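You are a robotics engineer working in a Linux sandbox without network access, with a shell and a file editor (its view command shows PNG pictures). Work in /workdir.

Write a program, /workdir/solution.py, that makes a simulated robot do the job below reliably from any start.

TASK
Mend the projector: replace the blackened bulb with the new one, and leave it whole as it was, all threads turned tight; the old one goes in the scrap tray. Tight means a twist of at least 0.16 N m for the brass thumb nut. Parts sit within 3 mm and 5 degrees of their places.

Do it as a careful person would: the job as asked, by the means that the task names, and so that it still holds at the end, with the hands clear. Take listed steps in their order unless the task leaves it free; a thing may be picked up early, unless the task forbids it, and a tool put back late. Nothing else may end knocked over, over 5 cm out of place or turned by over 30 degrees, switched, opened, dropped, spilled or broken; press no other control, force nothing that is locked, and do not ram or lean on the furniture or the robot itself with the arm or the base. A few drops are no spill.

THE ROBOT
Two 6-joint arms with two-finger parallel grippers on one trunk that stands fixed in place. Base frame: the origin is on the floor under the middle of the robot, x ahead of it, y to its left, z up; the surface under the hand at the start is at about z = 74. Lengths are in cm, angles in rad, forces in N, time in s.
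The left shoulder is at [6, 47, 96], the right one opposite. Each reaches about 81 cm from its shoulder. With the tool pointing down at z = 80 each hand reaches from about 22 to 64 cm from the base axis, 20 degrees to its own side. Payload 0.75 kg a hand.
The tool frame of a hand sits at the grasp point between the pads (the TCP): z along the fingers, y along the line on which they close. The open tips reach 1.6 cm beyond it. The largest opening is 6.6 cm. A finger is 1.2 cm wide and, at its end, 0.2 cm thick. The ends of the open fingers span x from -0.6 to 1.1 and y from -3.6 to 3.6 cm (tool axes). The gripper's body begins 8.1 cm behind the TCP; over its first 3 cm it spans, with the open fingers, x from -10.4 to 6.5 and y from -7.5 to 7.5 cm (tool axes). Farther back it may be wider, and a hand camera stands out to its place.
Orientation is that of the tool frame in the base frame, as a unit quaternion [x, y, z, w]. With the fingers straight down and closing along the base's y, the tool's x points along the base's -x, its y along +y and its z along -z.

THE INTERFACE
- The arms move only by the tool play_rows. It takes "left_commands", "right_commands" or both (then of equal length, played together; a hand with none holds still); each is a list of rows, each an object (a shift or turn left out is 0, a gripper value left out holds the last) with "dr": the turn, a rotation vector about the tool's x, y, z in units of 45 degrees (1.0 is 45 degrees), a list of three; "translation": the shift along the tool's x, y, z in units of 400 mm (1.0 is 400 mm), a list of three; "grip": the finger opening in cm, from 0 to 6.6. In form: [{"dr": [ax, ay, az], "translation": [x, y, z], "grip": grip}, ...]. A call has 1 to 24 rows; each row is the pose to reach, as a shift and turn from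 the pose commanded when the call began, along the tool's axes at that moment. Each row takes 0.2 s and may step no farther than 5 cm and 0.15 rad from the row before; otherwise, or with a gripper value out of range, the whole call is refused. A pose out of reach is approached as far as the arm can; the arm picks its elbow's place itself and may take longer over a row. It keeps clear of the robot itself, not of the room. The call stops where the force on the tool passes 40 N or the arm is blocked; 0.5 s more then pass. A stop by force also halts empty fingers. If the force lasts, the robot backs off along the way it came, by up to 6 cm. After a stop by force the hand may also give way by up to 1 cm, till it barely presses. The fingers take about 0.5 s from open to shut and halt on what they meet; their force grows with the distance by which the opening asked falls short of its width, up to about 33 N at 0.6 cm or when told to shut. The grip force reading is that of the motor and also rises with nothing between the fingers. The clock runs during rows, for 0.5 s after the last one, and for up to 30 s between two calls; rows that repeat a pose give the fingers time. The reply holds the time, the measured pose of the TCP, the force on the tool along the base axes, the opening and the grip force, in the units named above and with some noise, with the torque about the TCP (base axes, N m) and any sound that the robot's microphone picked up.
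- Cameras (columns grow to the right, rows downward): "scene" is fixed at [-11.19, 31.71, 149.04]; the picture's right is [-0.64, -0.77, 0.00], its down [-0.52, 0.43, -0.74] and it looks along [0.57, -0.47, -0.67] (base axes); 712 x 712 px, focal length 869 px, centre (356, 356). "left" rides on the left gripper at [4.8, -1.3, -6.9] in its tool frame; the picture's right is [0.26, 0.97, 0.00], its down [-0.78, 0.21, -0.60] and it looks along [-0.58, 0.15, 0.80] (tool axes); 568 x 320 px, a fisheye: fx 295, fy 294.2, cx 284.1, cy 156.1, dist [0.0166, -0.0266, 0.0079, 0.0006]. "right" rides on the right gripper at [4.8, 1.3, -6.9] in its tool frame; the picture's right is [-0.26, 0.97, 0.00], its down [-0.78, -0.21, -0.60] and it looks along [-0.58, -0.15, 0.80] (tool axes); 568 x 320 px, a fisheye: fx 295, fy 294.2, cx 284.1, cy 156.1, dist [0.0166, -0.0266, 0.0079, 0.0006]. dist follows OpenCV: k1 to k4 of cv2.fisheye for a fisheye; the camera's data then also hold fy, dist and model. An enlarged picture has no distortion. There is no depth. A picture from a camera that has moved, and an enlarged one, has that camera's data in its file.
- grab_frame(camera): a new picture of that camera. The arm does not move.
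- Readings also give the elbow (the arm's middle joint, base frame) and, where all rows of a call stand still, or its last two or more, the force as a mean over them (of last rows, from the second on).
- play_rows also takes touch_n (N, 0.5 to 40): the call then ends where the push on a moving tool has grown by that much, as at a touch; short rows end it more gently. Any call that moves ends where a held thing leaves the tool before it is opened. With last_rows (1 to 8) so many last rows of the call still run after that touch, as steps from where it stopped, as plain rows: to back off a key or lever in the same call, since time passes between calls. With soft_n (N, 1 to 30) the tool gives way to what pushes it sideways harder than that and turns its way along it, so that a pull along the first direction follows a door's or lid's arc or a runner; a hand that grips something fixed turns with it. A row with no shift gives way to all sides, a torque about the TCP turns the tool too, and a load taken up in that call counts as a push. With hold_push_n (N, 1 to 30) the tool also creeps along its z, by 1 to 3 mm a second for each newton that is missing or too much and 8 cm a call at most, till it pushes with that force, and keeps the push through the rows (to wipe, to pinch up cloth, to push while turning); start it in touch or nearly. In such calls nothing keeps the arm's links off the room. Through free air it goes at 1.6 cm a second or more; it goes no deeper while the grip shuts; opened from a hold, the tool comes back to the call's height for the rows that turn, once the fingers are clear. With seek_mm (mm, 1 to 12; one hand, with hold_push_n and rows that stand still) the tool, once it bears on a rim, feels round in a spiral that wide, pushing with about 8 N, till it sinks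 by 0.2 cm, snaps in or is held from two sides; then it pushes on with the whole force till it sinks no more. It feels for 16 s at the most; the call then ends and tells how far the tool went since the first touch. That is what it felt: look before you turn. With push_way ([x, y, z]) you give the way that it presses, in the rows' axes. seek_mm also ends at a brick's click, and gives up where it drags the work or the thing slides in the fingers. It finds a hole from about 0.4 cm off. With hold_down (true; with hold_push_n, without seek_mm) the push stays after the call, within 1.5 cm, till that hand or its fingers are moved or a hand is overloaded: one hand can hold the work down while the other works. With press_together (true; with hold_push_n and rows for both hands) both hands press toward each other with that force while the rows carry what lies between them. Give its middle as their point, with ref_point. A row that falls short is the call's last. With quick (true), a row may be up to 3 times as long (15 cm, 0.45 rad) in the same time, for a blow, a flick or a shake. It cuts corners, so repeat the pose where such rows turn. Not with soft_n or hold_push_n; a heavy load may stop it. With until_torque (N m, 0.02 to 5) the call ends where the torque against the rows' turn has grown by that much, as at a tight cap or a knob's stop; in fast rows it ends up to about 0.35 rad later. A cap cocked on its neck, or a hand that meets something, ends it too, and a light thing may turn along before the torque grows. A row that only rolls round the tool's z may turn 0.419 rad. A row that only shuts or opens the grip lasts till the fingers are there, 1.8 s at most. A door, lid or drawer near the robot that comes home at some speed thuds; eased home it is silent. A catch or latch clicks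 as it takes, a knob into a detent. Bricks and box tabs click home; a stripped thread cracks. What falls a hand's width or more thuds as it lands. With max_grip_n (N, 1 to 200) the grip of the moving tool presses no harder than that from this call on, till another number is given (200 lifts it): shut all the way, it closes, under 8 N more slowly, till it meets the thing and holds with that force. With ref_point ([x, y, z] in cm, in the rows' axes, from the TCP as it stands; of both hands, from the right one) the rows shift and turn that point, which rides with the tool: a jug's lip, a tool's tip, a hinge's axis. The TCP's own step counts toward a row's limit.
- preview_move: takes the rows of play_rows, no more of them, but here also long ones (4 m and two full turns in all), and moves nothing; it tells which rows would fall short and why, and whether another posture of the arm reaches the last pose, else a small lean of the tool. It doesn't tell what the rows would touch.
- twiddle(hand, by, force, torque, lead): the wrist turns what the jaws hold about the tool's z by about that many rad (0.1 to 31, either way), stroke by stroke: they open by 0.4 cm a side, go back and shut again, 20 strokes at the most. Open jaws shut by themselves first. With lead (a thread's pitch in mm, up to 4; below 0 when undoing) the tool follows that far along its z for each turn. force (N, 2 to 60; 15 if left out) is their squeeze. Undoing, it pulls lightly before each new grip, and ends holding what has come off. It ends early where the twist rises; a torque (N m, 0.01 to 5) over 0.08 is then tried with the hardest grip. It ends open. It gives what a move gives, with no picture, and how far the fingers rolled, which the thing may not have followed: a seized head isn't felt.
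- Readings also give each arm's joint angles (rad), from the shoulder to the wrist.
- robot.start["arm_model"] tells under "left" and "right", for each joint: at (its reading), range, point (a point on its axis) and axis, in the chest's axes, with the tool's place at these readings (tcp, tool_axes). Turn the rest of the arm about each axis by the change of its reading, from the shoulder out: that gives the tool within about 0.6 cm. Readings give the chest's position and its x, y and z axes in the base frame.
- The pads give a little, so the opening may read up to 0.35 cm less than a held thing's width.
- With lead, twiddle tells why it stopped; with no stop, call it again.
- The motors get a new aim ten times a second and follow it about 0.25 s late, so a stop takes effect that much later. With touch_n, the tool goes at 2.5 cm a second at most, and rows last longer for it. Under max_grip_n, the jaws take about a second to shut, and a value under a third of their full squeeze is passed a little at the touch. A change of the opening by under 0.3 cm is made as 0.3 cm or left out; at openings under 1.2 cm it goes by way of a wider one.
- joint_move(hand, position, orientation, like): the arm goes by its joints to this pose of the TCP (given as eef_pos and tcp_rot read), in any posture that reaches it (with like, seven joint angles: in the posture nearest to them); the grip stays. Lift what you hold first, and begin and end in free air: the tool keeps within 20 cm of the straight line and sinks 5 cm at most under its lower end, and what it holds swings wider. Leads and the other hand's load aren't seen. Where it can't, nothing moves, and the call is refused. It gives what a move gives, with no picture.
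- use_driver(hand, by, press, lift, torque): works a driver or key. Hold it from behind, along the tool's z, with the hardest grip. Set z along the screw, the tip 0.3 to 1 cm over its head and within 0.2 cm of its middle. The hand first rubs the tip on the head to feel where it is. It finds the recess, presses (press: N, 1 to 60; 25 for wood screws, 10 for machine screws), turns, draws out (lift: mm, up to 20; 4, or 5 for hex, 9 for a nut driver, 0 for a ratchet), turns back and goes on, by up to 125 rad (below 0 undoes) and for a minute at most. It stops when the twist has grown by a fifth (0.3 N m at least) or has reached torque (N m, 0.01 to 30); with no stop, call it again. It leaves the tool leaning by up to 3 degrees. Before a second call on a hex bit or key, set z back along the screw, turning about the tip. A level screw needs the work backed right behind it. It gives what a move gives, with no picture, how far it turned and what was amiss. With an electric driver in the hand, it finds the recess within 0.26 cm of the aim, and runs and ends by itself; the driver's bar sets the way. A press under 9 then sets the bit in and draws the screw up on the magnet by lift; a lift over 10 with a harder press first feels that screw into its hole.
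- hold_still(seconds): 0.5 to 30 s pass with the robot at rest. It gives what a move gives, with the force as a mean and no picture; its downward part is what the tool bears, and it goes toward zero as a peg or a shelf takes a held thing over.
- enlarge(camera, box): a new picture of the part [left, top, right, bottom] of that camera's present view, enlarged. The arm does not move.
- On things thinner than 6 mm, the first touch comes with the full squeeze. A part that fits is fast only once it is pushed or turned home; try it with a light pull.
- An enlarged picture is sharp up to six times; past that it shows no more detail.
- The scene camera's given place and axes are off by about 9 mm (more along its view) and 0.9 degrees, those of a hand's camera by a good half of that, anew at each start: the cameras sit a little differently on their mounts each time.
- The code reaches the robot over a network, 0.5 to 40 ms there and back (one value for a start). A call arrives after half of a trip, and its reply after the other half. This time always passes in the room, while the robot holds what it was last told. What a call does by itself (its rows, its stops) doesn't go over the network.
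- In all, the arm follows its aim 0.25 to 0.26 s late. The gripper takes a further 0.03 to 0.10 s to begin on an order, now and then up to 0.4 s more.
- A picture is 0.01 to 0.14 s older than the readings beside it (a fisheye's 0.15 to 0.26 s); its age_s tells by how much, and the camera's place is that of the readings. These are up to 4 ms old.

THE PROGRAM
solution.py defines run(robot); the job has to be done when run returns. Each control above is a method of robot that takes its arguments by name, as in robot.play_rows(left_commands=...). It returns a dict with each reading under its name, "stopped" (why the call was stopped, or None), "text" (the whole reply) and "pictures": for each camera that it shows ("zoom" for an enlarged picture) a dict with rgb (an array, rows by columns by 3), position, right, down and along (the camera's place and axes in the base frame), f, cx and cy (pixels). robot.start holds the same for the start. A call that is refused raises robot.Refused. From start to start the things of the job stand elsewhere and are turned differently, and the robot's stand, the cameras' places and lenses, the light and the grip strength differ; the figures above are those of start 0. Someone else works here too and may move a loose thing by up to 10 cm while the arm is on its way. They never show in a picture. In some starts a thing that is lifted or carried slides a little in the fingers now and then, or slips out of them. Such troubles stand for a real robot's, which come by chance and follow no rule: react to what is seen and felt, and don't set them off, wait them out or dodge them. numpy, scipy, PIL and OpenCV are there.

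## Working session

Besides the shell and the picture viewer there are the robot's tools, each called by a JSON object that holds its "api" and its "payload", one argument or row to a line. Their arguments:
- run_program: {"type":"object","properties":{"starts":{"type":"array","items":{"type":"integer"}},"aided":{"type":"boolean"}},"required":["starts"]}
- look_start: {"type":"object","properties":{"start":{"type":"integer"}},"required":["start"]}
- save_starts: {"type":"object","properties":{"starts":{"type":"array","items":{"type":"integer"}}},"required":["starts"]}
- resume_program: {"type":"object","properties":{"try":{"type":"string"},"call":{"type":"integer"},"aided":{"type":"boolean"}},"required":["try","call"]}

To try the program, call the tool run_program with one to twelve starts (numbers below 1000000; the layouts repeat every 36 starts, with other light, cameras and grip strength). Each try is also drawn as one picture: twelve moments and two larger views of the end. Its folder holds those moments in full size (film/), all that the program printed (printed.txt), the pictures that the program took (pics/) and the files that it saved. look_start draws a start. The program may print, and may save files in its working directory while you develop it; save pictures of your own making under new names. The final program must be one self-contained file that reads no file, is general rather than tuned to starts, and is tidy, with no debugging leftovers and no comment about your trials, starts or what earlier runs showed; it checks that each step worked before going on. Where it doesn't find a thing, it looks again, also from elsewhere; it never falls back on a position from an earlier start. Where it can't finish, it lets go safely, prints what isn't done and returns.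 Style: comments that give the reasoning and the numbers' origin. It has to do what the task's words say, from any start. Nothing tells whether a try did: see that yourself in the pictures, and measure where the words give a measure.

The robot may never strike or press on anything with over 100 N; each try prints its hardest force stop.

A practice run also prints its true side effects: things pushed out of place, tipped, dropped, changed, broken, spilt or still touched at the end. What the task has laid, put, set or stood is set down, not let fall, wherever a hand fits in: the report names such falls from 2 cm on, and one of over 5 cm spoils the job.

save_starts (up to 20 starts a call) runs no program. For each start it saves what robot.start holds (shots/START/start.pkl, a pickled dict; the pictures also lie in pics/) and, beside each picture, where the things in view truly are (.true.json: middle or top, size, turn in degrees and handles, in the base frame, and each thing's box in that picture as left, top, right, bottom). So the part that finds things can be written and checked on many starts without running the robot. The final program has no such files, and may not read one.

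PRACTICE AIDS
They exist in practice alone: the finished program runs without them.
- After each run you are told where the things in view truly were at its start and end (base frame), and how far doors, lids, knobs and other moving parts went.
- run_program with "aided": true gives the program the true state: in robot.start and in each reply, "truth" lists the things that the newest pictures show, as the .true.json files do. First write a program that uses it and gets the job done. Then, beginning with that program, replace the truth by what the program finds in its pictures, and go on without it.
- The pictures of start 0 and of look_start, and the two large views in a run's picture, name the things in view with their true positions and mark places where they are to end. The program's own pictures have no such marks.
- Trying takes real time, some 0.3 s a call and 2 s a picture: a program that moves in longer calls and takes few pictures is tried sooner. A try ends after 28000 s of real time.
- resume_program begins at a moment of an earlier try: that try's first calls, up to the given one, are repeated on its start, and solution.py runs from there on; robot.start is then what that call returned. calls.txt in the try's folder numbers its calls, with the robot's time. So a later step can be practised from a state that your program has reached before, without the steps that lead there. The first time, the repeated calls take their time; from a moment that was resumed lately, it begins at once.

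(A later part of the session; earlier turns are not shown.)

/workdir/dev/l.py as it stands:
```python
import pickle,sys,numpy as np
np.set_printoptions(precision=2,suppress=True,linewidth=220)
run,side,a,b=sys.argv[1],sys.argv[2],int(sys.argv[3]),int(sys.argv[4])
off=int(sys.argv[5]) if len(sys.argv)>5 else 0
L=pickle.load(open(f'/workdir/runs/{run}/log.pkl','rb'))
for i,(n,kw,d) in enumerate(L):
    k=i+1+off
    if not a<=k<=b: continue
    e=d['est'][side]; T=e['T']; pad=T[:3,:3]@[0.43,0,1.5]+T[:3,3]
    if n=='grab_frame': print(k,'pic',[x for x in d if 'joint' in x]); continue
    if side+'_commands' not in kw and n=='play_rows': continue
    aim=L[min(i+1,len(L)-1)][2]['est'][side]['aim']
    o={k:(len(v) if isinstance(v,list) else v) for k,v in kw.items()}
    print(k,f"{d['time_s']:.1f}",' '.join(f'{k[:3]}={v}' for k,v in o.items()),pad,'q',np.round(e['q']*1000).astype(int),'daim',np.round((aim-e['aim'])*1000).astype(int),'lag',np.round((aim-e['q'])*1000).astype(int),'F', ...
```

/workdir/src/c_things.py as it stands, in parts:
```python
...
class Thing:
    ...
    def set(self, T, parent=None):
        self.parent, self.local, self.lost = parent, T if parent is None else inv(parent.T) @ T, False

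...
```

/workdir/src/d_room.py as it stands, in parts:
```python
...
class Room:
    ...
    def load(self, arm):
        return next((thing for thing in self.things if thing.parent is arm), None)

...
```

```bash
cd /workdir && for s in 4 18 3; do echo "-- $s"; sed -n '/===== 2/,/===== 3/p' runs/017_start$s/trace.txt | grep "seated\|STOP\|load\|pinch" | awk '{ if ($3=="pinch") printf "   pad %s %s %s w%s\n",$(NF-2),$(NF-1),$NF,$5; else printf "%s", substr($0,1,110)}' | cut -c1-150 | tail -15; done
```

```text
-- 4
[48 114s]  seated nut [-0.01 -0.   -0.04] TRUE [ 0.   0.  89.9] y-90 t0 err [ 0.1  -0.09  0.05][51 117s]  seated nut [ 0.   -0.01 -0.06] TRUE [ 0.   0
[63 143s]  seated nut [-0.04  0.01 -0.01] TRUE [ 0.  0. 90.] y-113 t0 err [ 0.11 -0.08 -0.02]   pad [-0.13 0.02 0.41] w2.5
[75 170s]  seated nut [-0.04  0.01  0.08] TRUE [ 0.   0.  90.1] y-142 t0 err [ 0.02 -0.09 -0.04]   pad 0.01 -0.04 0.69] w2.5
[85 194s]  seated nut [-0.05  0.01  0.15] TRUE [-0.2 -0.1 90.2] y-171 t0 err [ 0.03 -0.01 -0.09]   pad -0.03 0.6 ] w2.52
[93 216s]  seated nut [-0.06  0.01  0.22] TRUE [-0.2 -0.1 90.3] y155 t0 err [ 0.01 -0.02 -0.1 ]   pad 0.04 -0.01 0.63] w2.54
[102 240s]  seated nut [-0.05  0.01  0.32] TRUE [-0.3  0.  90.4] y125 t0 err [ 0.07 -0.1  -0.09]   pad [-0.16 0.09 0.38] w2.54
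[113 266s]  seated nut [-0.05  0.01  0.4 ] TRUE [-0.3 -0.1 90.5] y98 t0 err [ 0.04 -0.02 -0.11]   pad [-0.02 0.02 0.68] w2.54
[124 292s]  seated nut [-0.05  0.01  0.49] TRUE [-0.4  0.  90.5] y67 t0 err [ 0.11 -0.08 -0.06]   pad 0.07 -0.1 0.72] w2.52
[133 315s]  seated nut [-0.03 -0.    0.54] TRUE [-0.3 -0.1 90.5] y35 t0 err [ 0.02 -0.02 -0.  ]   pad [-0.01 -0.01 0.65] w2.54
[145 343s]  seated nut [-0.04 -0.02  0.6 ] TRUE [-0.4  0.  90.5] y8 t0 err [ 0.04 -0.11  0.08]   pad [-0. -0.03 0.59] w2.54
[157 370s]  seated nut [-0.02 -0.03  0.63] TRUE [-0.4  0.  90.5] y-23 t0 err [ 0.09 -0.1   0.12]   pad -0. 0.6 ] w2.54
[161 384s] STOP play_rows stopped in row 19 (left hand): the held thing left the tool; the commanded pose is n[162 384s] STOP play_rows stopped in row
[191 441s]  seated nut [-0.02 -0.07  0.58] TRUE [-0.1 -0.7 90.5] y-76 t0 err [ 0.18 -0.09  0.08]   pad [0.04 0. 1.04] w2.54
[203 468s]  seated nut [ 0.02 -0.06  0.59] TRUE [ 0.  -0.7 90.5] y-110 t0 err [ 0.12 -0.07  0.06]   pad 0.03 -0.03 0.67] w2.52
[211 491s]  seated nut [ 0.02 -0.06  0.68] TRUE [ 0.4 -1.8 90.5] y64 t0 err [-0.02  0.73  0.17][226 524s]  seated nut [ 0.02 -0.06  0.68] TRUE [-3.5 -
-- 18
[62 141s]  seated nut [ 0.03 -0.01 -0.06] TRUE [ 0.   0.  89.9] y-90 t0 err [ 0.13 -0.04 -0.01][65 145s]  seated nut [ 0.03 -0.   -0.06] TRUE [ 0.   0
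[82 175s]  seated nut [ 0.06 -0.03  0.01] TRUE [ 0.  0. 90.] y-128 t0 err [ 0.14 -0.05 -0.01]   pad 0.1 -0.05 0.54] w2.48
[94 201s]  seated nut [ 0.06 -0.01  0.11] TRUE [-0.1  0.  90.1] y-158 t0 err [ 0.11 -0.07 -0.03]   pad [-0.08 -0.01 0.73] w2.49
[102 222s]  seated nut [ 0.06 -0.01  0.21] TRUE [-0.3  0.  90.2] y171 t0 err [ 0.12 -0.06 -0.01]   pad 0.11 -0.08 0.55] w2.52
[114 249s]  seated nut [ 0.06 -0.01  0.31] TRUE [-0.3  0.  90.3] y140 t0 err [ 0.13 -0.08 -0.03]   pad [-0.11 0.03 0.43] w2.52
[125 275s]  seated nut [ 0.08 -0.02  0.42] TRUE [-0.4  0.  90.4] y110 t0 err [ 0.22 -0.08 -0.02]   pad [-0.04 -0.04 0.24] w2.5
[137 302s]  seated nut [ 0.08 -0.02  0.53] TRUE [-0.4 -0.1 90.5] y81 t0 err [ 0.21  0.02 -0.02]   pad 0.07 -0.07 0.84] w2.52
[149 328s]  seated nut [ 0.1  -0.    0.59] TRUE [-0.3 -0.1 90.5] y48 t0 err [0.12 0.03 0.04]   pad [-0.08 -0.02 0.66] w2.54
[158 352s]  seated nut [0.11 0.01 0.6 ] TRUE [-0.3  0.  90.5] y21 t0 err [ 0.2  -0.07  0.06]   pad [-0.05 -0.04 0.32] w2.48
[166 373s]  seated nut [0.12 0.01 0.64] TRUE [-0.3 -0.1 90.5] y-9 t0 err [0.23 0.02 0.13]   pad 0. -0.09 0.54] w2.52
[174 394s]  seated nut [ 0.13 -0.    0.67] TRUE [-0.3 -0.1 90.5] y-41 t0 err [ 0.24 -0.01  0.12]   pad [-0.04 -0.08 0.13] w2.52
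[184 419s]  seated nut [ 0.15 -0.01  0.7 ] TRUE [-0.3 -0.1 90.5] y111 t0 err [ 0.27 -0.05  0.17]   pad -0.01 0.7 ] w2.53
[188 432s] STOP play_rows stopped in row 15 (left hand): the held thing left the tool; the commanded pose is n[195 448s]  seated nut [ 0.12 -0.03  0.6
[214 484s]  seated nut [ 0.09 -0.03  0.71] TRUE [-0.2 -0.2 90.5] y21 t0 err [0.12 0.03 0.18]   pad 0.01 -0.03 0.85] w2.53
[224 509s]  seated nut [ 0.1  -0.02  0.78] TRUE [-0.3 -0.2 90.5] y-10 t0 err [0.24 0.03 0.28]   pad 0.07 -0.03 0.35] w2.52
-- 3
[80 164s]  seated nut [-0.03  0.02  0.01] TRUE [ 0.   0.  89.9] y-90 t0 err [0.03 0.01 0.04][83 167s]  seated nut [-0.03  0.01 -0.01] TRUE [ 0.   0.  
[98 196s]  seated nut [ 0.01 -0.01  0.01] TRUE [ 0.  0. 90.] y-126 t0 err [ 0.09 -0.01 -0.05]   pad [-0.03 0. 0.86] w2.48
[106 217s]  seated nut [ 0.03 -0.01  0.11] TRUE [ 0.   0.  90.1] y-162 t0 err [ 0.1  -0.05 -0.05]   pad 0.08 -0.02 0.74] w2.5
[115 240s]  seated nut [ 0.05 -0.01  0.2 ] TRUE [ 0.   0.  90.2] y164 t0 err [ 0.12 -0.04 -0.05]   pad [-0.05 0.03 0.71] w2.54
[123 262s]  seated nut [ 0.05 -0.01  0.3 ] TRUE [ 0.   0.  90.3] y130 t0 err [ 0.15 -0.06 -0.03]   pad 0.05 -0.03 0.64] w2.56
[132 284s]  seated nut [ 0.07 -0.02  0.41] TRUE [ 0.   0.  90.4] y95 t0 err [ 0.16 -0.07 -0.02]   pad 0.08 -0.06 0.86] w2.56
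[141 307s]  seated nut [ 0.06 -0.01  0.49] TRUE [ 0.   0.  90.5] y54 t0 err [ 0.16 -0.04 -0.06]   pad [-0.18 0.04 0.46] w2.51
[149 328s]  seated nut [ 0.08 -0.04  0.57] TRUE [ 0.  -0.1 90.5] y19 t0 err [0.17 0.01 0.01]   pad 0.13 -0.05 0.73] w2.52
[158 351s]  seated nut [ 0.11 -0.04  0.59] TRUE [ 0.1 -0.1 90.5] y-15 t0 err [ 0.13 -0.01  0.06]   pad 0.03 0.8 ] w2.54
[166 372s]  seated nut [ 0.12 -0.01  0.64] TRUE [ 0.   0.  90.5] y-46 t0 err [ 0.25 -0.09  0.08]   pad 0.05 -0.04 0.74] w2.55
[174 394s]  seated nut [ 0.13 -0.02  0.68] TRUE [ 0.  -0.1 90.5] y-77 t0 err [0.27 0.03 0.13]   pad 0.02 -0.05 0.85] w2.54
[181 412s]  load nut OK 27 33 0.80 d [-0.08  0.03  0.37] [ 0.04 -0.08 -0.  ] w 2.54 TRUE [ 0.1 -0.1 93.5] y-11[183 413s]  load nut OK 32 34 0.74 d [-0
```

```bash
cd /workdir && python3 dev/o.py 3 1 017_start3:374,375,391,420 017_start1:$(grep -m1 -n "match projector NO" runs/017_start1/trace.txt | sed 's/.*\[\([0-9]*\) [0-9]*s\].*/\1/') 017_start6:$(grep -m1 "match projector NO" runs/017_start6/trace.txt | sed 's/^\[\([0-9]*\) .*/\1/') ; sed -n '/===== 8/,$p' runs/017_start20/trace.txt | cut -c1-190 | grep -v "NO [0-9]* [0-9]* 0.[0-3]" | head -30
```

```text
[277 601s] ===== 8 stand the new bulb in the socket
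[277 601s] plan new bulb inf 0.1s None
[277 601s] plan new bulb 7.9 2.1s ('left', 'lean 120', array([0.17, 0.03, 0.4 ]))
[278 612s] travel right [ -8.87 -62.98 106.34] q [-0.08 -0.5   2.05  0.07  1.56 -0.09] err [-0.07  0.01 -0.03] 0.1s
[280 619s] travel left [10.02 -6.95 80.99] q [ 0.86  0.86  1.09 -0.32  1.14  0.77] err [ 0.12  0.09 -0.35] 0.2s
[281 619s]  match new bulb OK 56 72 0.77 d [-0.14 -0.07  0.03] [-0.01 -0.09  3.04] TRUE [10.7 -6.3 76. ] y-36 t107 err [-0.    0.05 -0.1 ]
[284 622s]  match new bulb OK 67 79 0.73 d [-0.05  0.05 -0.02] [0.   0.03 0.81] TRUE [10.7 -6.3 76. ] y-36 t107 err [-0.05  0.1  -0.12]
[291 633s]  advance left [11.02 -6.44 77.14] short 0.04 F [-5.1  5.4  1.9] err [-0.16  0.03  0.01]
[292 634s] pinch new bulb 2.38 pad in thing [0.2  0.06 0.38]
[294 636s]  load new bulb OK 42 53 0.80 d [ 0.01  0.02 -0.09] [ 0.09 -0.9   0.49] w 2.38 TRUE [10.4 -5.8 77.2] y-36 t107 err [-0.05  0.05 -0.04]
[296 638s]  load new bulb OK 40 53 0.82 d [-0.03  0.01  0.03] [ 0.02 -0.18  0.11] w 2.38 TRUE [10.1 -5.4 77.2] y-36 t108 err [ 0.02 -0.02 -0.04]
[298 646s] travel left [ -6.52 -12.44  80.  ] q [ 0.95  0.55  1.79  0.68  0.49 -1.22] err [-0.07  0.24 -0.05] 0.2s
[299 646s]  load new bulb OK 38 53 0.73 d [0.05 0.01 0.03] [-0.04  1.29 -0.2 ] w 2.38 TRUE [ -6.7 -12.2  78.6] y-101 t92 err [0.15 0.07 0.05]
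[308 658s]  advance left [ -6.53 -12.44  76.75] short 0.85 F [-2.6  5.3 12.5] err [ 0.19 -0.11  0.83]
[312 663s]  match new bulb OK 51 79 0.78 d [-0.81 -0.03 -0.06] [-0.01 -0.   -1.25] TRUE [ -7.1 -12.5  76.2] y179 t90 err [-0.02 -0.06 -0.01]
[312 663s] plan new bulb 3.7 0.7s ('right', 'lean 65', array([ 0.18, -0.  ,  0.22]))
[314 671s] travel left [-10.02  32.87 106.12] q [-0.07 -0.5   2.04  0.04  1.61 -0.14] err [-0.22 -0.32 -0.07] 0.2s
[316 677s] travel right [ -7.15 -14.75  81.26] q [ 1.03  0.57  1.67  0.44  0.51 -0.81] err [-0.4   0.14 -0.21] 0.1s
[317 677s]  match new bulb NO 25 68 0.49 d [-0.19  0.02 -0.03] [-0.06  0.   -3.45] TRUE [ -7.1 -12.5  76.2] y179 t90 err [-0.21 -0.04  0.02]
[317 677s] TROUBLE the new bulb is not where it was
[322 688s] travel right [ -8.87 -62.98 106.34] q [-0.09 -0.5   2.05  0.07  1.57 -0.09] err [-0.11  0.07  0.02] 0.2s
[323 694s] travel left [-9.64 -7.89 93.25] q [ 1.07  0.37  1.5   0.    1.3  -0.04] err [ 0.24  0.03 -0.08] 0.1s
[324 694s]  match new bulb OK 60 81 0.88 d [-0.05  0.13 -0.01] [-0.02 -0.   -1.13] TRUE [ -7.1 -12.5  76.2] y179 t90 err [-0.07  0.08  0.04]
[324 694s]  match new bulb OK 46 65 0.82 d [-0.35  0.66 -0.02] [-0.    0.01 -7.3 ] TRUE [ -7.1 -12.5  76.2] y179 t90 err [ 9.43 -6.68  0.43]
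[324 694s]  match new bulb OK 47 65 0.82 d [-0.39  0.64 -0.02] [-0.    0.01 -7.35] TRUE [ -7.1 -12.5  76.2] y179 t90 err [ 9.44 -6.69  0.43]
[324 694s]  match new bulb OK 32 53 0.88 d [-0.44  0.42  0.  ] [-0.01  0.02 -9.38] TRUE [ -7.1 -12.5  76.2] y179 t90 err [ 9.71 -7.27  0.45]
[324 694s]  match new bulb OK 42 62 0.82 d [-0.4   0.3  -0.01] [0.   0.   5.71] TRUE [ -7.1 -12.5  76.2] y179 t90 err [ 9.42 -6.68  0.44]
[324 694s]  match new bulb OK 34 53 0.88 d [-0.51  0.43  0.01] [-0.    0.01 -9.39] TRUE [ -7.1 -12.5  76.2] y179 t90 err [ 9.67 -7.26  0.46]
[324 694s] search new bulb True [ -7.12 -12.56  75.  ] 3.0s [ -7.17 -12.42  76.24] rot [ 70.1   68.73 -70.12]
[324 694s] plan new bulb 3.7 0.8s ('right', 'lean 65', array([ 0.18, -0.  ,  0.22]))
```

View /workdir/pics/a.jpg

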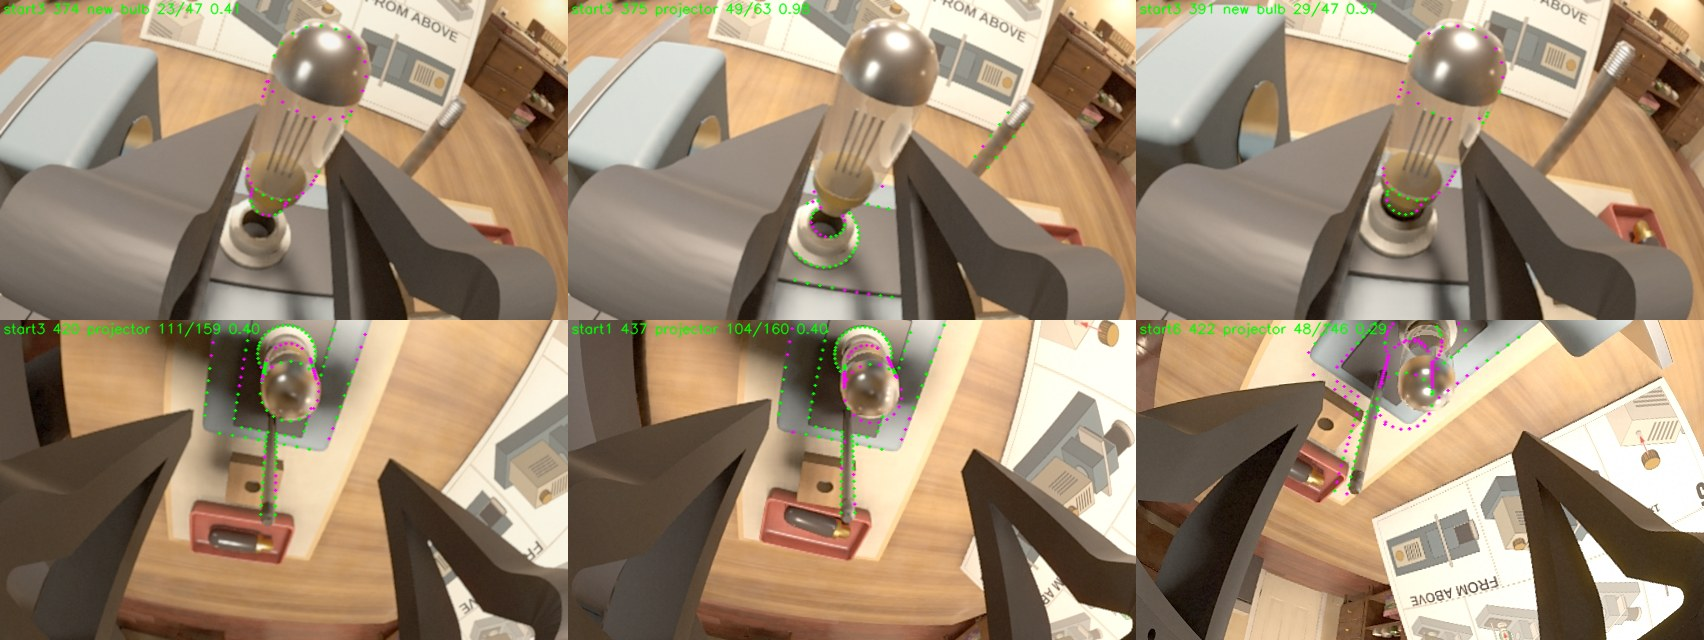

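```bash
cd /workdir && for s in 1 6 18; do echo "-- $s"; sed -n '/===== 8/,/===== 9/p' runs/017_start$s/trace.txt | grep "advance\|load\|TROUBLE\|plan\|projector" | cut -c1-175 | tail -16; done; python3 dev/o.py 3 2 017_start20:317 017_start3:361,370,374,414 017_start6:$(sed -n '/===== 8/,/===== 9/p' runs/017_start6/trace.txt | grep "load" | tail -1 | sed 's/^\[\([0-9]*\) .*/\1/')
```

```text
-- 1
[336 668s] plan new bulb 4.4 0.4s ('right', 'lean 65', array([ 0.18,  0.  , -0.98]))
[352 690s]  advance right [ -8.44 -11.93  77.6 ] short -0.07 F [-3.5 -3.9  4.1] err [ 0.14  0.14 -0.02]
[355 693s]  load new bulb OK 34 47 0.59 d [0.   0.04 0.23] [ 0.06 -2.29  0.43] w 2.37 TRUE [ -8.  -12.3  79. ] y-10 t90 err [-0.27 -0.17 -0.29]
[359 707s]  load new bulb NO 27 50 0.13 d [0. 0. 0.] [0. 0. 0.] w 2.37 TRUE [ 0.   4.1 86.9] y-104 t2 err [0.09 0.   0.15]
[360 707s]  match projector OK 52 87 0.62 d [-0.2   0.26 -0.06] [-0.05 -0.09 -1.48] TRUE [ 0.1  9.7 82.6] y-90 t0 err [ 0.12  0.19 -0.06]
[367 716s]  advance right [ 0.04  2.9  85.04] short 0.08 F [-2.8 -4.7  3.2] err [0.15 0.07 0.08]
[375 728s]  advance right [ 0.04  2.9  82.64] short 2.08 F [-0.4 -0.8  8.1] err [0.24 0.2  2.08]
[376 728s]  load new bulb NO 21 49 0.16 d [0. 0. 0.] [0. 0. 0.] w 2.37 TRUE [ 0.3  4.5 85.5] y-106 t3 err [0.02 0.07 0.15]
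[385 744s]  advance right [ 0.2   2.9  82.64] short 2.04 F [-1.7 -2.3  9. ] err [0.11 0.17 2.04]
[386 744s]  load new bulb NO 14 33 0.01 d [0. 0. 0.] [0. 0. 0.] w 2.37 TRUE [ 0.3  4.5 85.5] y-106 t2 err [0.06 0.04 0.11]
[398 765s]  advance right [ 0.12  3.04 82.64] short 2.06 F [0.6 0.2 7.3] err [0.23 0.34 2.06]
[399 765s]  load new bulb NO 28 48 0.17 d [0. 0. 0.] [0. 0. 0.] w 2.37 TRUE [ 0.3  4.8 85.5] y-106 t2 err [0.09 0.05 0.14]
[411 784s]  advance right [-0.04  3.04 82.64] short 1.75 F [-2.1 -4.2  7.1] err [ 0.19 -0.11  1.76]
[412 784s]  load new bulb NO 28 48 0.11 d [0. 0. 0.] [0. 0. 0.] w 2.37 TRUE [ 0.2  4.4 85.2] y-105 t0 err [-0.01  0.    0.12]
[429 812s]  advance right [-0.12  2.9  82.64] short 0.79 F [-5.4 -9.1  6.2] err [0.24 0.02 0.79]
[430 812s]  load new bulb NO 16 32 -0.09 d [0. 0. 0.] [0. 0. 0.] w 2.37 TRUE [ 0.1  4.4 84.2] y-105 t0 err [0.07 0.   0.14]
-- 6
[349 712s]  advance right [-0.89  4.37 85.96] short -0.11 F [-1.8 -4.7  3.1] err [ 0.01 -0.04 -0.11]
[351 715s]  advance right [-0.89  4.37 83.56] short 2.19 F [-3.7 -4.8  7.7] err [0.02 0.05 2.2 ]
[352 715s]  load new bulb NO 32 48 0.39 d [0. 0. 0.] [0. 0. 0.] w 2.35 TRUE [ 0.3  4.5 85.5] y-137 t1 err [0.2  0.16 0.18]
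[360 727s]  advance right [-0.73  4.37 83.56] short 2.23 F [-1.8 -4.4  8. ] err [0.15 0.08 2.23]
[361 727s]  load new bulb NO 31 48 0.40 d [0. 0. 0.] [0. 0. 0.] w 2.35 TRUE [ 0.6  4.6 85.5] y-137 t1 err [0.19 0.08 0.23]
[369 739s]  advance right [-0.81  4.51 83.56] short 2.24 F [0.  0.1 6.9] err [0.1  0.12 2.24]
[370 739s]  load new bulb NO 31 47 0.39 d [0. 0. 0.] [0. 0. 0.] w 2.35 TRUE [ 0.5  4.8 85.5] y-137 t1 err [0.17 0.06 0.24]
[377 749s]  advance right [-0.97  4.51 83.56] short 2.22 F [-3.1 -3.   6.4] err [-0.01  0.04  2.22]
[378 749s]  load new bulb NO 32 48 0.39 d [0. 0. 0.] [0. 0. 0.] w 2.35 TRUE [ 0.2  4.7 85.5] y-137 t1 err [0.19 0.08 0.2 ]
[382 755s]  advance right [-1.05  4.37 85.96] short -0.01 F [0.5 1.2 1.1] err [-0.01  0.06 -0.01]
[386 760s]  advance right [-1.05  4.37 83.56] short 2.12 F [-4.4 -8.4  7.3] err [0.05 0.09 2.12]
[387 760s]  load new bulb NO 30 48 0.38 d [0. 0. 0.] [0. 0. 0.] w 2.35 TRUE [ 0.2  4.6 85.4] y-137 t2 err [0.18 0.08 0.21]
[397 774s]  advance right [-0.97  4.23 83.56] short 1.98 F [-3.8 -3.6  6.8] err [-0.    0.11  1.98]
[398 774s]  load new bulb NO 32 47 0.39 d [0. 0. 0.] [0. 0. 0.] w 2.35 TRUE [ 0.2  4.5 85.2] y-137 t2 err [0.2  0.08 0.27]
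[413 796s]  advance right [-0.81  4.23 83.56] short 0.95 F [-3.  -2.4  6.6] err [-0.17  0.14  0.95]
[414 796s]  load new bulb NO 25 40 0.28 d [0. 0. 0.] [0. 0. 0.] w 2.35 TRUE [ 0.2  4.5 84.2] y-136 t3 err [0.2  0.11 0.24]
-- 18
[431 916s] plan new bulb inf 0.1s None
[431 916s] plan new bulb 9.3 3.2s ('left', 'lean 120', array([ 0.17,  0.03, -3.  ]))
[448 950s]  advance left [-4.86 -5.94 77.12] short 0.09 F [-4.3  6.3  1.3] err [-0.31  0.02 -0.11]
[451 954s]  load new bulb OK 26 33 0.81 d [ 0.07 -0.02  0.16] [ 0.04 -1.7  -0.22] w 1.38 TRUE [-0.6 -5.8 78.2] y-91 t90 err [ 0.03 -0.06 -0.15]
[453 956s]  load new bulb OK 25 33 0.81 d [-0.01  0.    0.02] [ 0.07 -0.46 -0.33] w 1.38 TRUE [-0.6 -5.8 78.3] y-91 t90 err [ 0.04 -0.06 -0.1 ]
[455 960s]  load new bulb OK 31 34 0.75 d [-0.01  0.01  0.01] [ 0.01 -0.22 -0.04] w 1.38 TRUE [-13.9   0.5  77.4] y-49 t88 err [ 0.12 -0.09 -0.05]
[464 975s]  advance left [-16.86  -2.83  75.19] short 0.51 F [-2.5  1.1  7.5] err [ 0.12 -0.35  0.49]
[468 979s] plan new bulb 2.5 0.4s ('left', 'lean 78', array([ 0.2 , -0.  ,  0.26]))
[483 1001s]  advance left [-13.49   0.17  76.6 ] short -0.00 F [0.2 0.5 2.4] err [ 0.13 -0.01 -0.01]
[486 1004s]  load new bulb OK 38 50 0.83 d [ 0.08  0.03 -0.17] [0.02 0.16 0.31] w 2.36 TRUE [-13.4  -0.1  77.6] y-46 t90 err [0.14 0.07 0.15]
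[489 1016s]  load new bulb NO 27 47 0.28 d [0. 0. 0.] [0. 0. 0.] w 2.36 TRUE [-0.2  4.1 86.8] y-167 t0 err [0.08 0.06 0.19]
[490 1016s]  match projector OK 45 62 0.90 d [ 0.01  0.03 -0.03] [-0.02  0.03 -3.41] TRUE [ 0.   9.6 82.6] y-90 t0 err [ 0.48  0.11 -0.03]
[497 1025s]  advance left [-0.97  4.31 86.01] short -0.13 F [-2.1  2.1  2.2] err [-0.07  0.07 -0.13]
[506 1038s]  advance left [-0.97  4.31 83.61] short 0.83 F [-7.2  6.3  9.1] err [ 0.03 -0.04  0.83]
[507 1038s]  load new bulb NO 25 40 0.27 d [0. 0. 0.] [0. 0. 0.] w 2.36 TRUE [ 0.1  4.1 84.2] y-171 t3 err [0.07 0.08 0.2 ]
```

```bash
cd /workdir && python3 dev/l.py 017_start18 left 168 188 | cut -c1-200
```

```text
168 377.2 lef=2 max=12.0 [-0.07 -0.17 90.42] q [  658   879   647    70  1555 -2848] daim [0 0 0 0 0 0] lag [ 3 -9 -4 -1  0 -2] F [1.6, -1.3, 0.7] Mz 0.0 w 2.52 10.1 
169 382.4 lef=23 [-0.08 -0.22 90.69] q [ 658  877  643   61 1521  199] daim [   0    0    7  -14  -49 3051] lag [  3  -6   8  -5 -14   3] F [-2.3, 2.4, 0.3] Mz -0.01 w 2.51 9.4 
170 387.4 lef=22 [-0.06 -0.11 90.61] q [ 656  876  646   61 1559 2850] daim [   0    0    0    5   45 2650] lag [ 5 -6  5  0 -7  2] F [1.7, -1.1, 0.9] Mz -0.02 w 2.49 9.6 
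171 388.5 lef=2 [-0.11 -0.08 90.72] q [ 656  876  643   61 1565 2850] daim [0 0 0 0 0 0] lag [  5  -6   8   0 -13   2] F [-8.0, 6.9, -2.0] Mz -0.03 w 4.19 0.0 
172 391.6 lef=13 [-0.48  0.66 90.31] q [ 656  876  654   61 1552 -545] daim [    0     0     0     0     0 -3406] lag [ 5 -6 -4  0 -1 -8] F [3.1, -2.5, 2.3] Mz -0.07 w 4.19 0.0 
173 394.5 lef=12 [ 0.05  0.05 90.65] q [  657   876   645    63  1561 -2845] daim [    0     0     0     0     0 -2296] lag [ 4 -6  6 -2 -9 -5] F [-2.6, 2.3, 0.8] Mz 0.01 w 4.19 0.1 
174 pic []
175 396.2 lef=4 [ 0.06 -0.06 90.51] q [  657   876   650    66  1552 -2845] daim [ 0  8  0 12 -4  1] lag [ 4  2  1  6 -5 -4] F [-2.5, 2.1, -0.2] Mz 0.02 w 4.19 0.1 
176 397.5 lef=4 [-0.16 -0.09 90.65] q [  657   876   644    74  1564 -2848] daim [ 0 -8 -3  5  8 -2] lag [ 4 -6  3  4 -9 -3] F [-8.2, 6.6, -2.0] Mz 0.02 w 4.19 0.1 
177 398.9 lef=4 [-0.04 -0.17 90.43] q [  657   881   644    73  1557 -2844] daim [ 0 10  3 -9 -8  6] lag [ 4 -1  6 -5 -9 -1] F [-3.2, 2.8, 1.2] Mz -0.03 w 4.19 0.0 
178 401.0 lef=2 max=12.0 [-0.09 -0.19 90.  ] q [  658   889   643    72  1557 -2845] daim [0 0 0 0 0 0] lag [  3  -8   7  -4 -10   0] F [2.2, -2.0, 2.2] Mz -0.03 w 2.52 9.5 
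179 406.4 lef=23 [-0.07 -0.15 89.61] q [ 658  894  646   60 1515  201] daim [   0    0    0  -13  -43 3046] lag [  3 -14   4  -4  -9  -1] F [3.7, -2.7, 5.9] Mz 0.04 w 2.49 9.2 
180 411.4 lef=22 [-0.2  -0.1  89.79] q [ 656  886  654   66 1554 2841] daim [   0    0    0    7   47 2649] lag [ 5 -6 -4 -3 -2  9] F [6.4, -4.9, 6.8] Mz 0.0 w 2.48 10.1 
181 412.5 lef=2 [-0.17 -0.08 89.8 ] q [ 656  886  655   65 1553 2850] daim [0 0 0 0 0 0] lag [ 5 -5 -5 -2 -1  0] F [-4.1, 4.3, -1.8] Mz -0.02 w 4.18 0.1 
182 415.9 lef=13 [-0.56  0.66 90.04] q [ 656  886  644   65 1562 -550] daim [    0     0     0     0     0 -3404] lag [  5  -6   6  -2 -11  -5] F [-7.3, 5.1, -0.9] Mz 0.02 w 4.18 0.0 
183 418.8 lef=12 [ 0.02  0.08 89.92] q [  656   887   649    63  1555 -2848] daim [    0     0     0     0     0 -2295] lag [ 4 -7  1 -1 -4 -2] F [-1.0, 0.1, 0.3] Mz 0.06 w 4.18 0.1 
184 pic []
185 420.5 lef=4 [-0.09 -0.09 90.57] q [  659   886   628    66  1575 -2848] daim [  4  -2 -20   8  14   0] lag [  5  -8   2   4 -10  -2] F [-6.8, 5.2, -1.7] Mz 0.02 w 4.18 0.1 
186 422.6 lef=2 max=12.0 [-0.12 -0.16 90.62] q [  658   886   627    70  1575 -2847] daim [0 0 0 0 0 0] lag [  6  -7   3   0 -10  -3] F [-5.0, 2.7, 0.2] Mz 0.02 w 2.53 10.2 
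187 427.8 lef=23 [ 0.04 -0.27 90.51] q [ 660  888  628   56 1525  187] daim [  -2   -1    2  -17  -49 3050] lag [  3 -10   4  -3  -9  13] F [1.1, -1.0, 2.2] Mz -0.05 w 2.54 9.9 
188 432.2 lef=22 [ 1.1   1.46 90.35] q [ 628  889  630   35 1564 2129] daim [ -34   11   -1  -18   48 1930] lag [0 0 0 0 0 0] F [4.6, -3.0, 1.2] Mz 0.01 w 0.0 10.7 stopped in row 15 (left hand): the h
```

```bash
cd /workdir && cat > dev/w1.py <<'E'
import pickle,glob,numpy as np,sys
np.set_printoptions(precision=1,suppress=True,linewidth=200)
R=[]
for run in sorted(glob.glob('/workdir/runs/01[67]_*')):
    L=pickle.load(open(run+'/log.pkl','rb'))
    for i in range(1,len(L)-1):
        n,kw,d=L[i]
        if n!='play_rows' or d['stopped']: continue
        for side in ('left','right'):
            e0,e1,e2=L[i-1][2]['est'][side],d['est'][side],L[i+1][2]['est'][side]
            if L[i-1][0]=='play_rows' and np.abs(e0['aim']-e1['aim']).max()>0 and side+'_commands' not in kw: pass
            if np.abs(e2['aim']-e1['aim']).max()<1e-9 and e1['width']>2.9 and e1['T'][2,3]<100:
                R.append((int(run.split('start')[1]),side+'_commands' in kw,*e1['q'],*(e1['q']-e0['q'])*1000,(e1['T']-e0['T'])[2,3],run[-11:].startswith('017') or '017' in run))
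R=np.array(R)
for lo,hi in ((0.5,.66),(.66,.75),(.75,.85),(.85,1),(1,1.2),(1.2,1.5),(1.5,2.5)):
  for new in (0,1):
    m=(R[:,4]>=lo)&(R[:,4]<hi)&(R[:,-1]==new)
    if m.sum(): print(lo,hi,new,m.sum(),'rms dq',np.sqrt((R[m,8:14]**2).mean(0)),'dz %.2f'%np.sqrt((R[m,14]**2).mean()),'q1 %.2f'%R[m,3].mean(),sorted(set(R[m,0].astype(int).tolist())))
E
python3 dev/w1.py; python3 dev/l.py 017_start4 left 158 163 | cut -c1-200
```

```text
0.5 0.66 0 4 rms dq [0.3 0.8 2.1 1.5 2.7 4. ] dz 0.06 q1 0.87 [4, 18]
0.5 0.66 1 28 rms dq [0.8 1.5 4.6 2.1 4.4 3.3] dz 0.11 q1 0.88 [4, 18]
0.66 0.75 0 7 rms dq [0.3 1.5 4.2 3.  5.7 3.2] dz 0.08 q1 0.82 [3, 6, 20]
0.66 0.75 1 15 rms dq [1.1 1.5 5.7 3.4 5.3 3.1] dz 0.17 q1 0.85 [3, 4, 6, 18]
0.75 0.85 0 14 rms dq [1.1 0.5 1.9 0.7 3.7 4.4] dz 0.05 q1 0.81 [6]
0.75 0.85 1 11 rms dq [0.2 2.9 4.  0.5 4.2 1. ] dz 0.23 q1 0.82 [3, 6, 18]
0.85 1 0 21 rms dq [0.6 1.5 1.4 2.9 2.  3.5] dz 0.07 q1 0.76 [1, 3, 6, 18, 20]
0.85 1 1 19 rms dq [0.6 2.1 3.6 3.  3.2 3.2] dz 0.10 q1 0.75 [1, 3, 6, 18, 20]
1 1.2 0 23 rms dq [1.  1.8 2.4 3.9 3.1 4.8] dz 0.13 q1 0.71 [1, 3, 6]
1 1.2 1 30 rms dq [1.1 1.8 2.5 4.1 2.5 4.2] dz 0.14 q1 0.78 [1, 3, 6, 18, 20]
1.2 1.5 0 15 rms dq [0.6 1.3 1.8 2.  1.6 4.5] dz 0.06 q1 0.52 [1, 3, 20]
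1.2 1.5 1 28 rms dq [0.9 1.3 1.9 2.  2.4 3.2] dz 0.08 q1 0.54 [1, 3, 18, 20]
1.5 2.5 0 34 rms dq [0.5 5.4 1.2 2.7 1.3 5.1] dz 0.20 q1 0.33 [1, 3, 6, 20]
1.5 2.5 1 68 rms dq [1.8 3.2 1.8 4.7 3.3 5.9] dz 0.13 q1 0.39 [1, 3, 6, 18, 20]
158 371.5 lef=4 [-0.38 -0.11 90.55] q [  916   874   664    10  1544 -2850] daim [  0  18 -13   9   9   0] lag [ 0  3 -3  5 -2  0] F [-1.8, 1.5, 0.5] Mz -0.01 w 4.22 0.1 
159 373.9 lef=2 max=12.0 [-0.35 -0.1  90.47] q [  916   877   660     9  1546 -2848] daim [0 0 0 0 0 0] lag [ 0  0  1  6 -4 -2] F [2.2, -4.0, 4.3] Mz -0.03 w 2.54 9.4 
160 379.1 lef=23 [-0.25 -0.2  90.43] q [ 917  882  653   -3 1506  194] daim [   0   -4    1  -15  -43 3053] lag [-1 -9  8  3 -8  8] F [-4.7, 4.9, -2.4] Mz -0.08 w 2.54 10.3 
161 383.5 lef=22 [-0.11  1.03 90.04] q [ 904  880  667  -16 1571 2541] daim [ -12    7    6  -15   73 2338] lag [0 0 0 0 0 0] F [-7.3, 9.5, 0.6] Mz 0.0 w 1.22 3.8 stopped in row 19 (left hand): the he
162 384.2 lef=3 [ 0.19  1.23 89.98] q [ 899  880  670  -19 1567 2534] daim [-5  0  3 -3 -4 -7] lag [0 0 0 0 0 0] F [0.4, 1.9, -1.0] Mz -0.11 w 0.0 25.8 stopped in row 2 (left hand): the held thing lef
163 385.3 lef=2 [ 0.29  1.32 89.93] q [ 897  879  671  -21 1566 2534] daim [0 0 0 0 0 0] lag [ 2  0 -2  2  2  0] F [-0.2, 0.1, -0.3] Mz -0.01 w 1.2 0.1 
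```

View /workdir/pics/a.jpg

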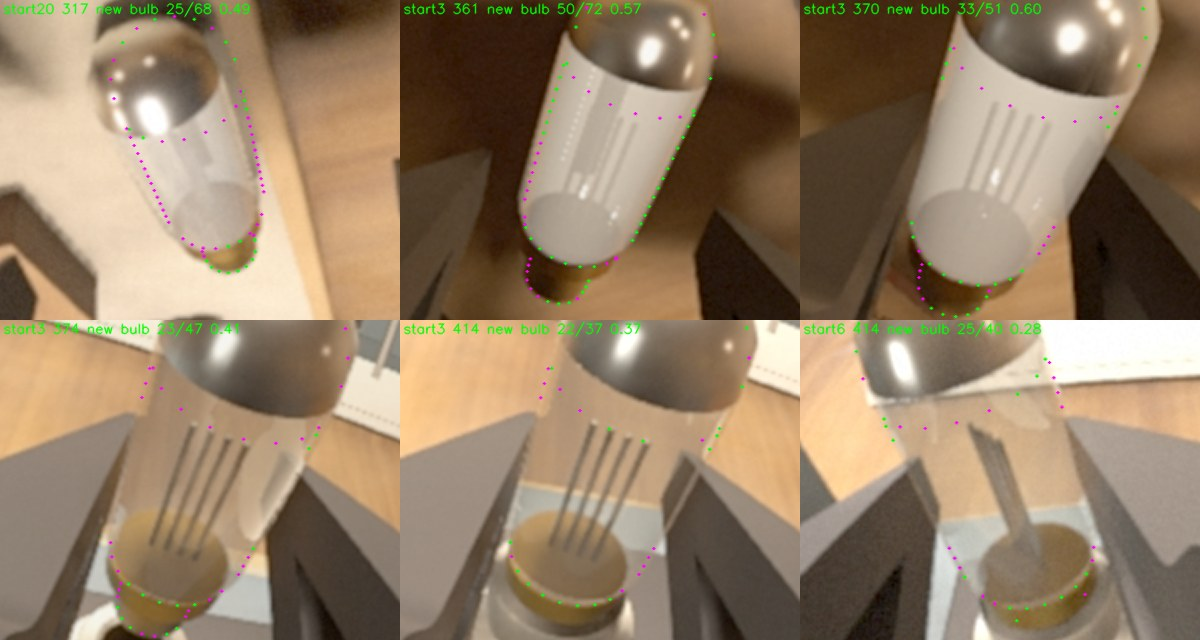

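```bash
cd /workdir && sed -n '/===== 7/,/===== 9/p' runs/017_start1/trace.txt | cut -c1-175 | head -32; grep -n "match tray" runs/017_start1/trace.txt | cut -c1-170 | head -8
```

```text
[285 578s] ===== 7 lay the old bulb in the tray
[287 585s] travel right [-10.9  -54.2  105.82] q [-0.07 -0.5   2.06 -0.06  1.62 -0.05] err [-0.27  0.14 -0.32] 0.1s
[290 598s] travel left [ -2.06 -16.92  83.86] q [ 1.35  0.99  1.05 -1.25  0.88  2.36] err [ 0.18  0.2  -0.52] 0.4s
[291 598s]  match tray OK 25 27 0.88 d [ 0.2  -0.19  0.01] [-0.03  0.    0.38] TRUE [  0.1 -18.   76.1] y-90 t0 err [-0.15 -0.09  0.01]
[298 608s]  advance left [ -1.86 -17.12  79.17] short 0.58 F [-1.4  5.9  7.9] err [-0.03 -0.07  0.6 ]
[302 613s]  match old bulb OK 24 46 0.75 d [-1.16  0.57  0.02] [-0.   -0.02  5.69] TRUE [ -1.1 -17.3  76.7] y75 t90 err [-0.13 -0.28 -0.03]
[302 613s] ===== 8 stand the new bulb in the socket
[302 613s] plan new bulb 4.3 0.5s ('right', 'lean 65', array([ 0.18, -0.  ,  0.22]))
[304 623s] travel left [-10.15  43.94 105.79] q [-0.07 -0.49  2.04 -0.04  1.61 -0.12] err [ 0.04 -0.25 -0.06] 0.2s
[306 629s] travel right [ -8.86 -14.45  81.32] q [ 0.96  0.38  2.03  0.46  0.43 -0.95] err [ 0.04  0.13 -0.05] 0.1s
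[308 630s]  match new bulb OK 49 70 0.71 d [ 0.04 -0.38 -0.02] [-0.02  0.    0.88] TRUE [ -8.3 -12.4  76.3] y-7 t90 err [-0.23 -0.25 -0.07]
[311 635s]  match new bulb OK 41 66 0.70 d [ 0.01 -0.02 -0.01] [-0.01  0.   -0.33] TRUE [ -8.3 -12.4  76.3] y-7 t90 err [-0.23 -0.28 -0.06]
[316 642s]  advance right [ -8.58 -13.13  77.6 ] short 1.28 F [-2.9 -5.6 10.5] err [ 0.21 -0.17  1.35]
[316 642s] TROUBLE the fingers met something 1.3 cm short of the new bulb
[320 647s] plan new bulb 4.4 0.4s ('right', 'lean 65', array([ 0.18, -0.  , -0.98]))
[321 649s] travel right [ -8.64 -13.66  81.32] q [ 0.96  0.4   2.    0.47  0.45 -0.95] err [ 0.02 -0.15 -0.07] 0.1s
[323 650s]  match new bulb OK 43 64 0.70 d [-0.01  0.01  0.01] [ 0.02 -0.    0.3 ] TRUE [ -8.2 -12.4  76.3] y-7 t90 err [-0.34 -0.27 -0.04]
[326 655s]  match new bulb OK 43 61 0.70 d [ 0.03 -0.02  0.  ] [-0.04  0.   -0.27] TRUE [ -8.2 -12.4  76.3] y-7 t90 err [-0.31 -0.28 -0.05]
[332 663s]  advance right [ -8.42 -11.94  77.61] short 1.29 F [-2.6 -4.6 12. ] err [ 0.08 -0.17  1.34]
[332 663s] TROUBLE the fingers met something 1.3 cm short of the new bulb
[336 668s] plan new bulb 4.4 0.4s ('right', 'lean 65', array([ 0.18,  0.  , -0.98]))
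[337 671s] travel right [ -8.63 -13.66  81.33] q [ 0.96  0.39  2.    0.44  0.44 -0.92] err [ 0.19 -0.12  0.01] 0.1s
[339 672s]  match new bulb OK 42 64 0.71 d [ 0.02  0.15 -0.08] [-0.05  0.   -0.14] TRUE [ -8.2 -12.4  76.3] y-7 t90 err [-0.3  -0.13 -0.13]
[342 677s]  match new bulb OK 43 65 0.70 d [-0.03 -0.14 -0.01] [-0.02  0.    0.25] TRUE [ -8.2 -12.4  76.3] y-7 t90 err [-0.33 -0.27 -0.06]
[352 690s]  advance right [ -8.44 -11.93  77.6 ] short -0.07 F [-3.5 -3.9  4.1] err [ 0.14  0.14 -0.02]
[353 691s] pinch new bulb 2.37 pad in thing [ 0.23  0.25 -1.19]
[355 693s]  load new bulb OK 34 47 0.59 d [0.   0.04 0.23] [ 0.06 -2.29  0.43] w 2.37 TRUE [ -8.  -12.3  79. ] y-10 t90 err [-0.27 -0.17 -0.29]
[358 707s] travel right [ 0.17  2.64 86.26] q [0.88 0.79 1.48 1.71 0.71 0.96] err [-0.08 -0.03 -0.11] 2.5s
[359 707s]  load new bulb NO 27 50 0.13 d [0. 0. 0.] [0. 0. 0.] w 2.37 TRUE [ 0.   4.1 86.9] y-104 t2 err [0.09 0.   0.15]
[360 707s]  match projector OK 52 87 0.62 d [-0.2   0.26 -0.06] [-0.05 -0.09 -1.48] TRUE [ 0.1  9.7 82.6] y-90 t0 err [ 0.12  0.19 -0.06]
[367 716s]  advance right [ 0.04  2.9  85.04] short 0.08 F [-2.8 -4.7  3.2] err [0.15 0.07 0.08]
[375 728s]  advance right [ 0.04  2.9  82.64] short 2.08 F [-0.4 -0.8  8.1] err [0.24 0.2  2.08]
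35:[49 105s]  match tray OK 41 41 0.99 d [-0.24 -0.44 -0.1 ] [0.01 0.02 9.2 ] TRUE [  0.  -17.9  76.1] y-90 t0 err [-0.24 -0.   -0.1 ]
36:[49 105s]  match tray NO 23 55 0.41 d [ 0.05  0.3  -0.  ] [-0.02 -0.01  0.28] TRUE [  0.  -17.9  76.1] y-90 t0 err [ 1.67  2.04 -0.  ]
37:[49 105s]  match tray OK 41 41 0.99 d [-0.25  0.1  -0.1 ] [  0.01   0.02 -11.05] TRUE [  0.  -17.9  76.1] y-90 t0 err [-0.25  0.   -0.1 ]
38:[49 105s]  match tray OK 23 45 0.50 d [ 0.06 -0.3  -0.  ] [-0.    0.   -0.32] TRUE [  0.  -17.9  76.1] y-90 t0 err [ 1.68 -2.02 -0.  ]
39:[49 105s]  match tray OK 23 45 0.51 d [ 0.05 -0.09  0.01] [-0.02  0.   -0.  ] TRUE [  0.  -17.9  76.1] y-90 t0 err [ 1.67 -2.03  0.01]
40:[49 105s]  match tray NO 23 55 0.41 d [-0.17  0.31  0.01] [-0.02 -0.    0.23] TRUE [  0.  -17.9  76.1] y-90 t0 err [1.67 2.05 0.01]
155:[291 598s]  match tray OK 25 27 0.88 d [ 0.2  -0.19  0.01] [-0.03  0.    0.38] TRUE [  0.1 -18.   76.1] y-90 t0 err [-0.15 -0.09  0.01]
```

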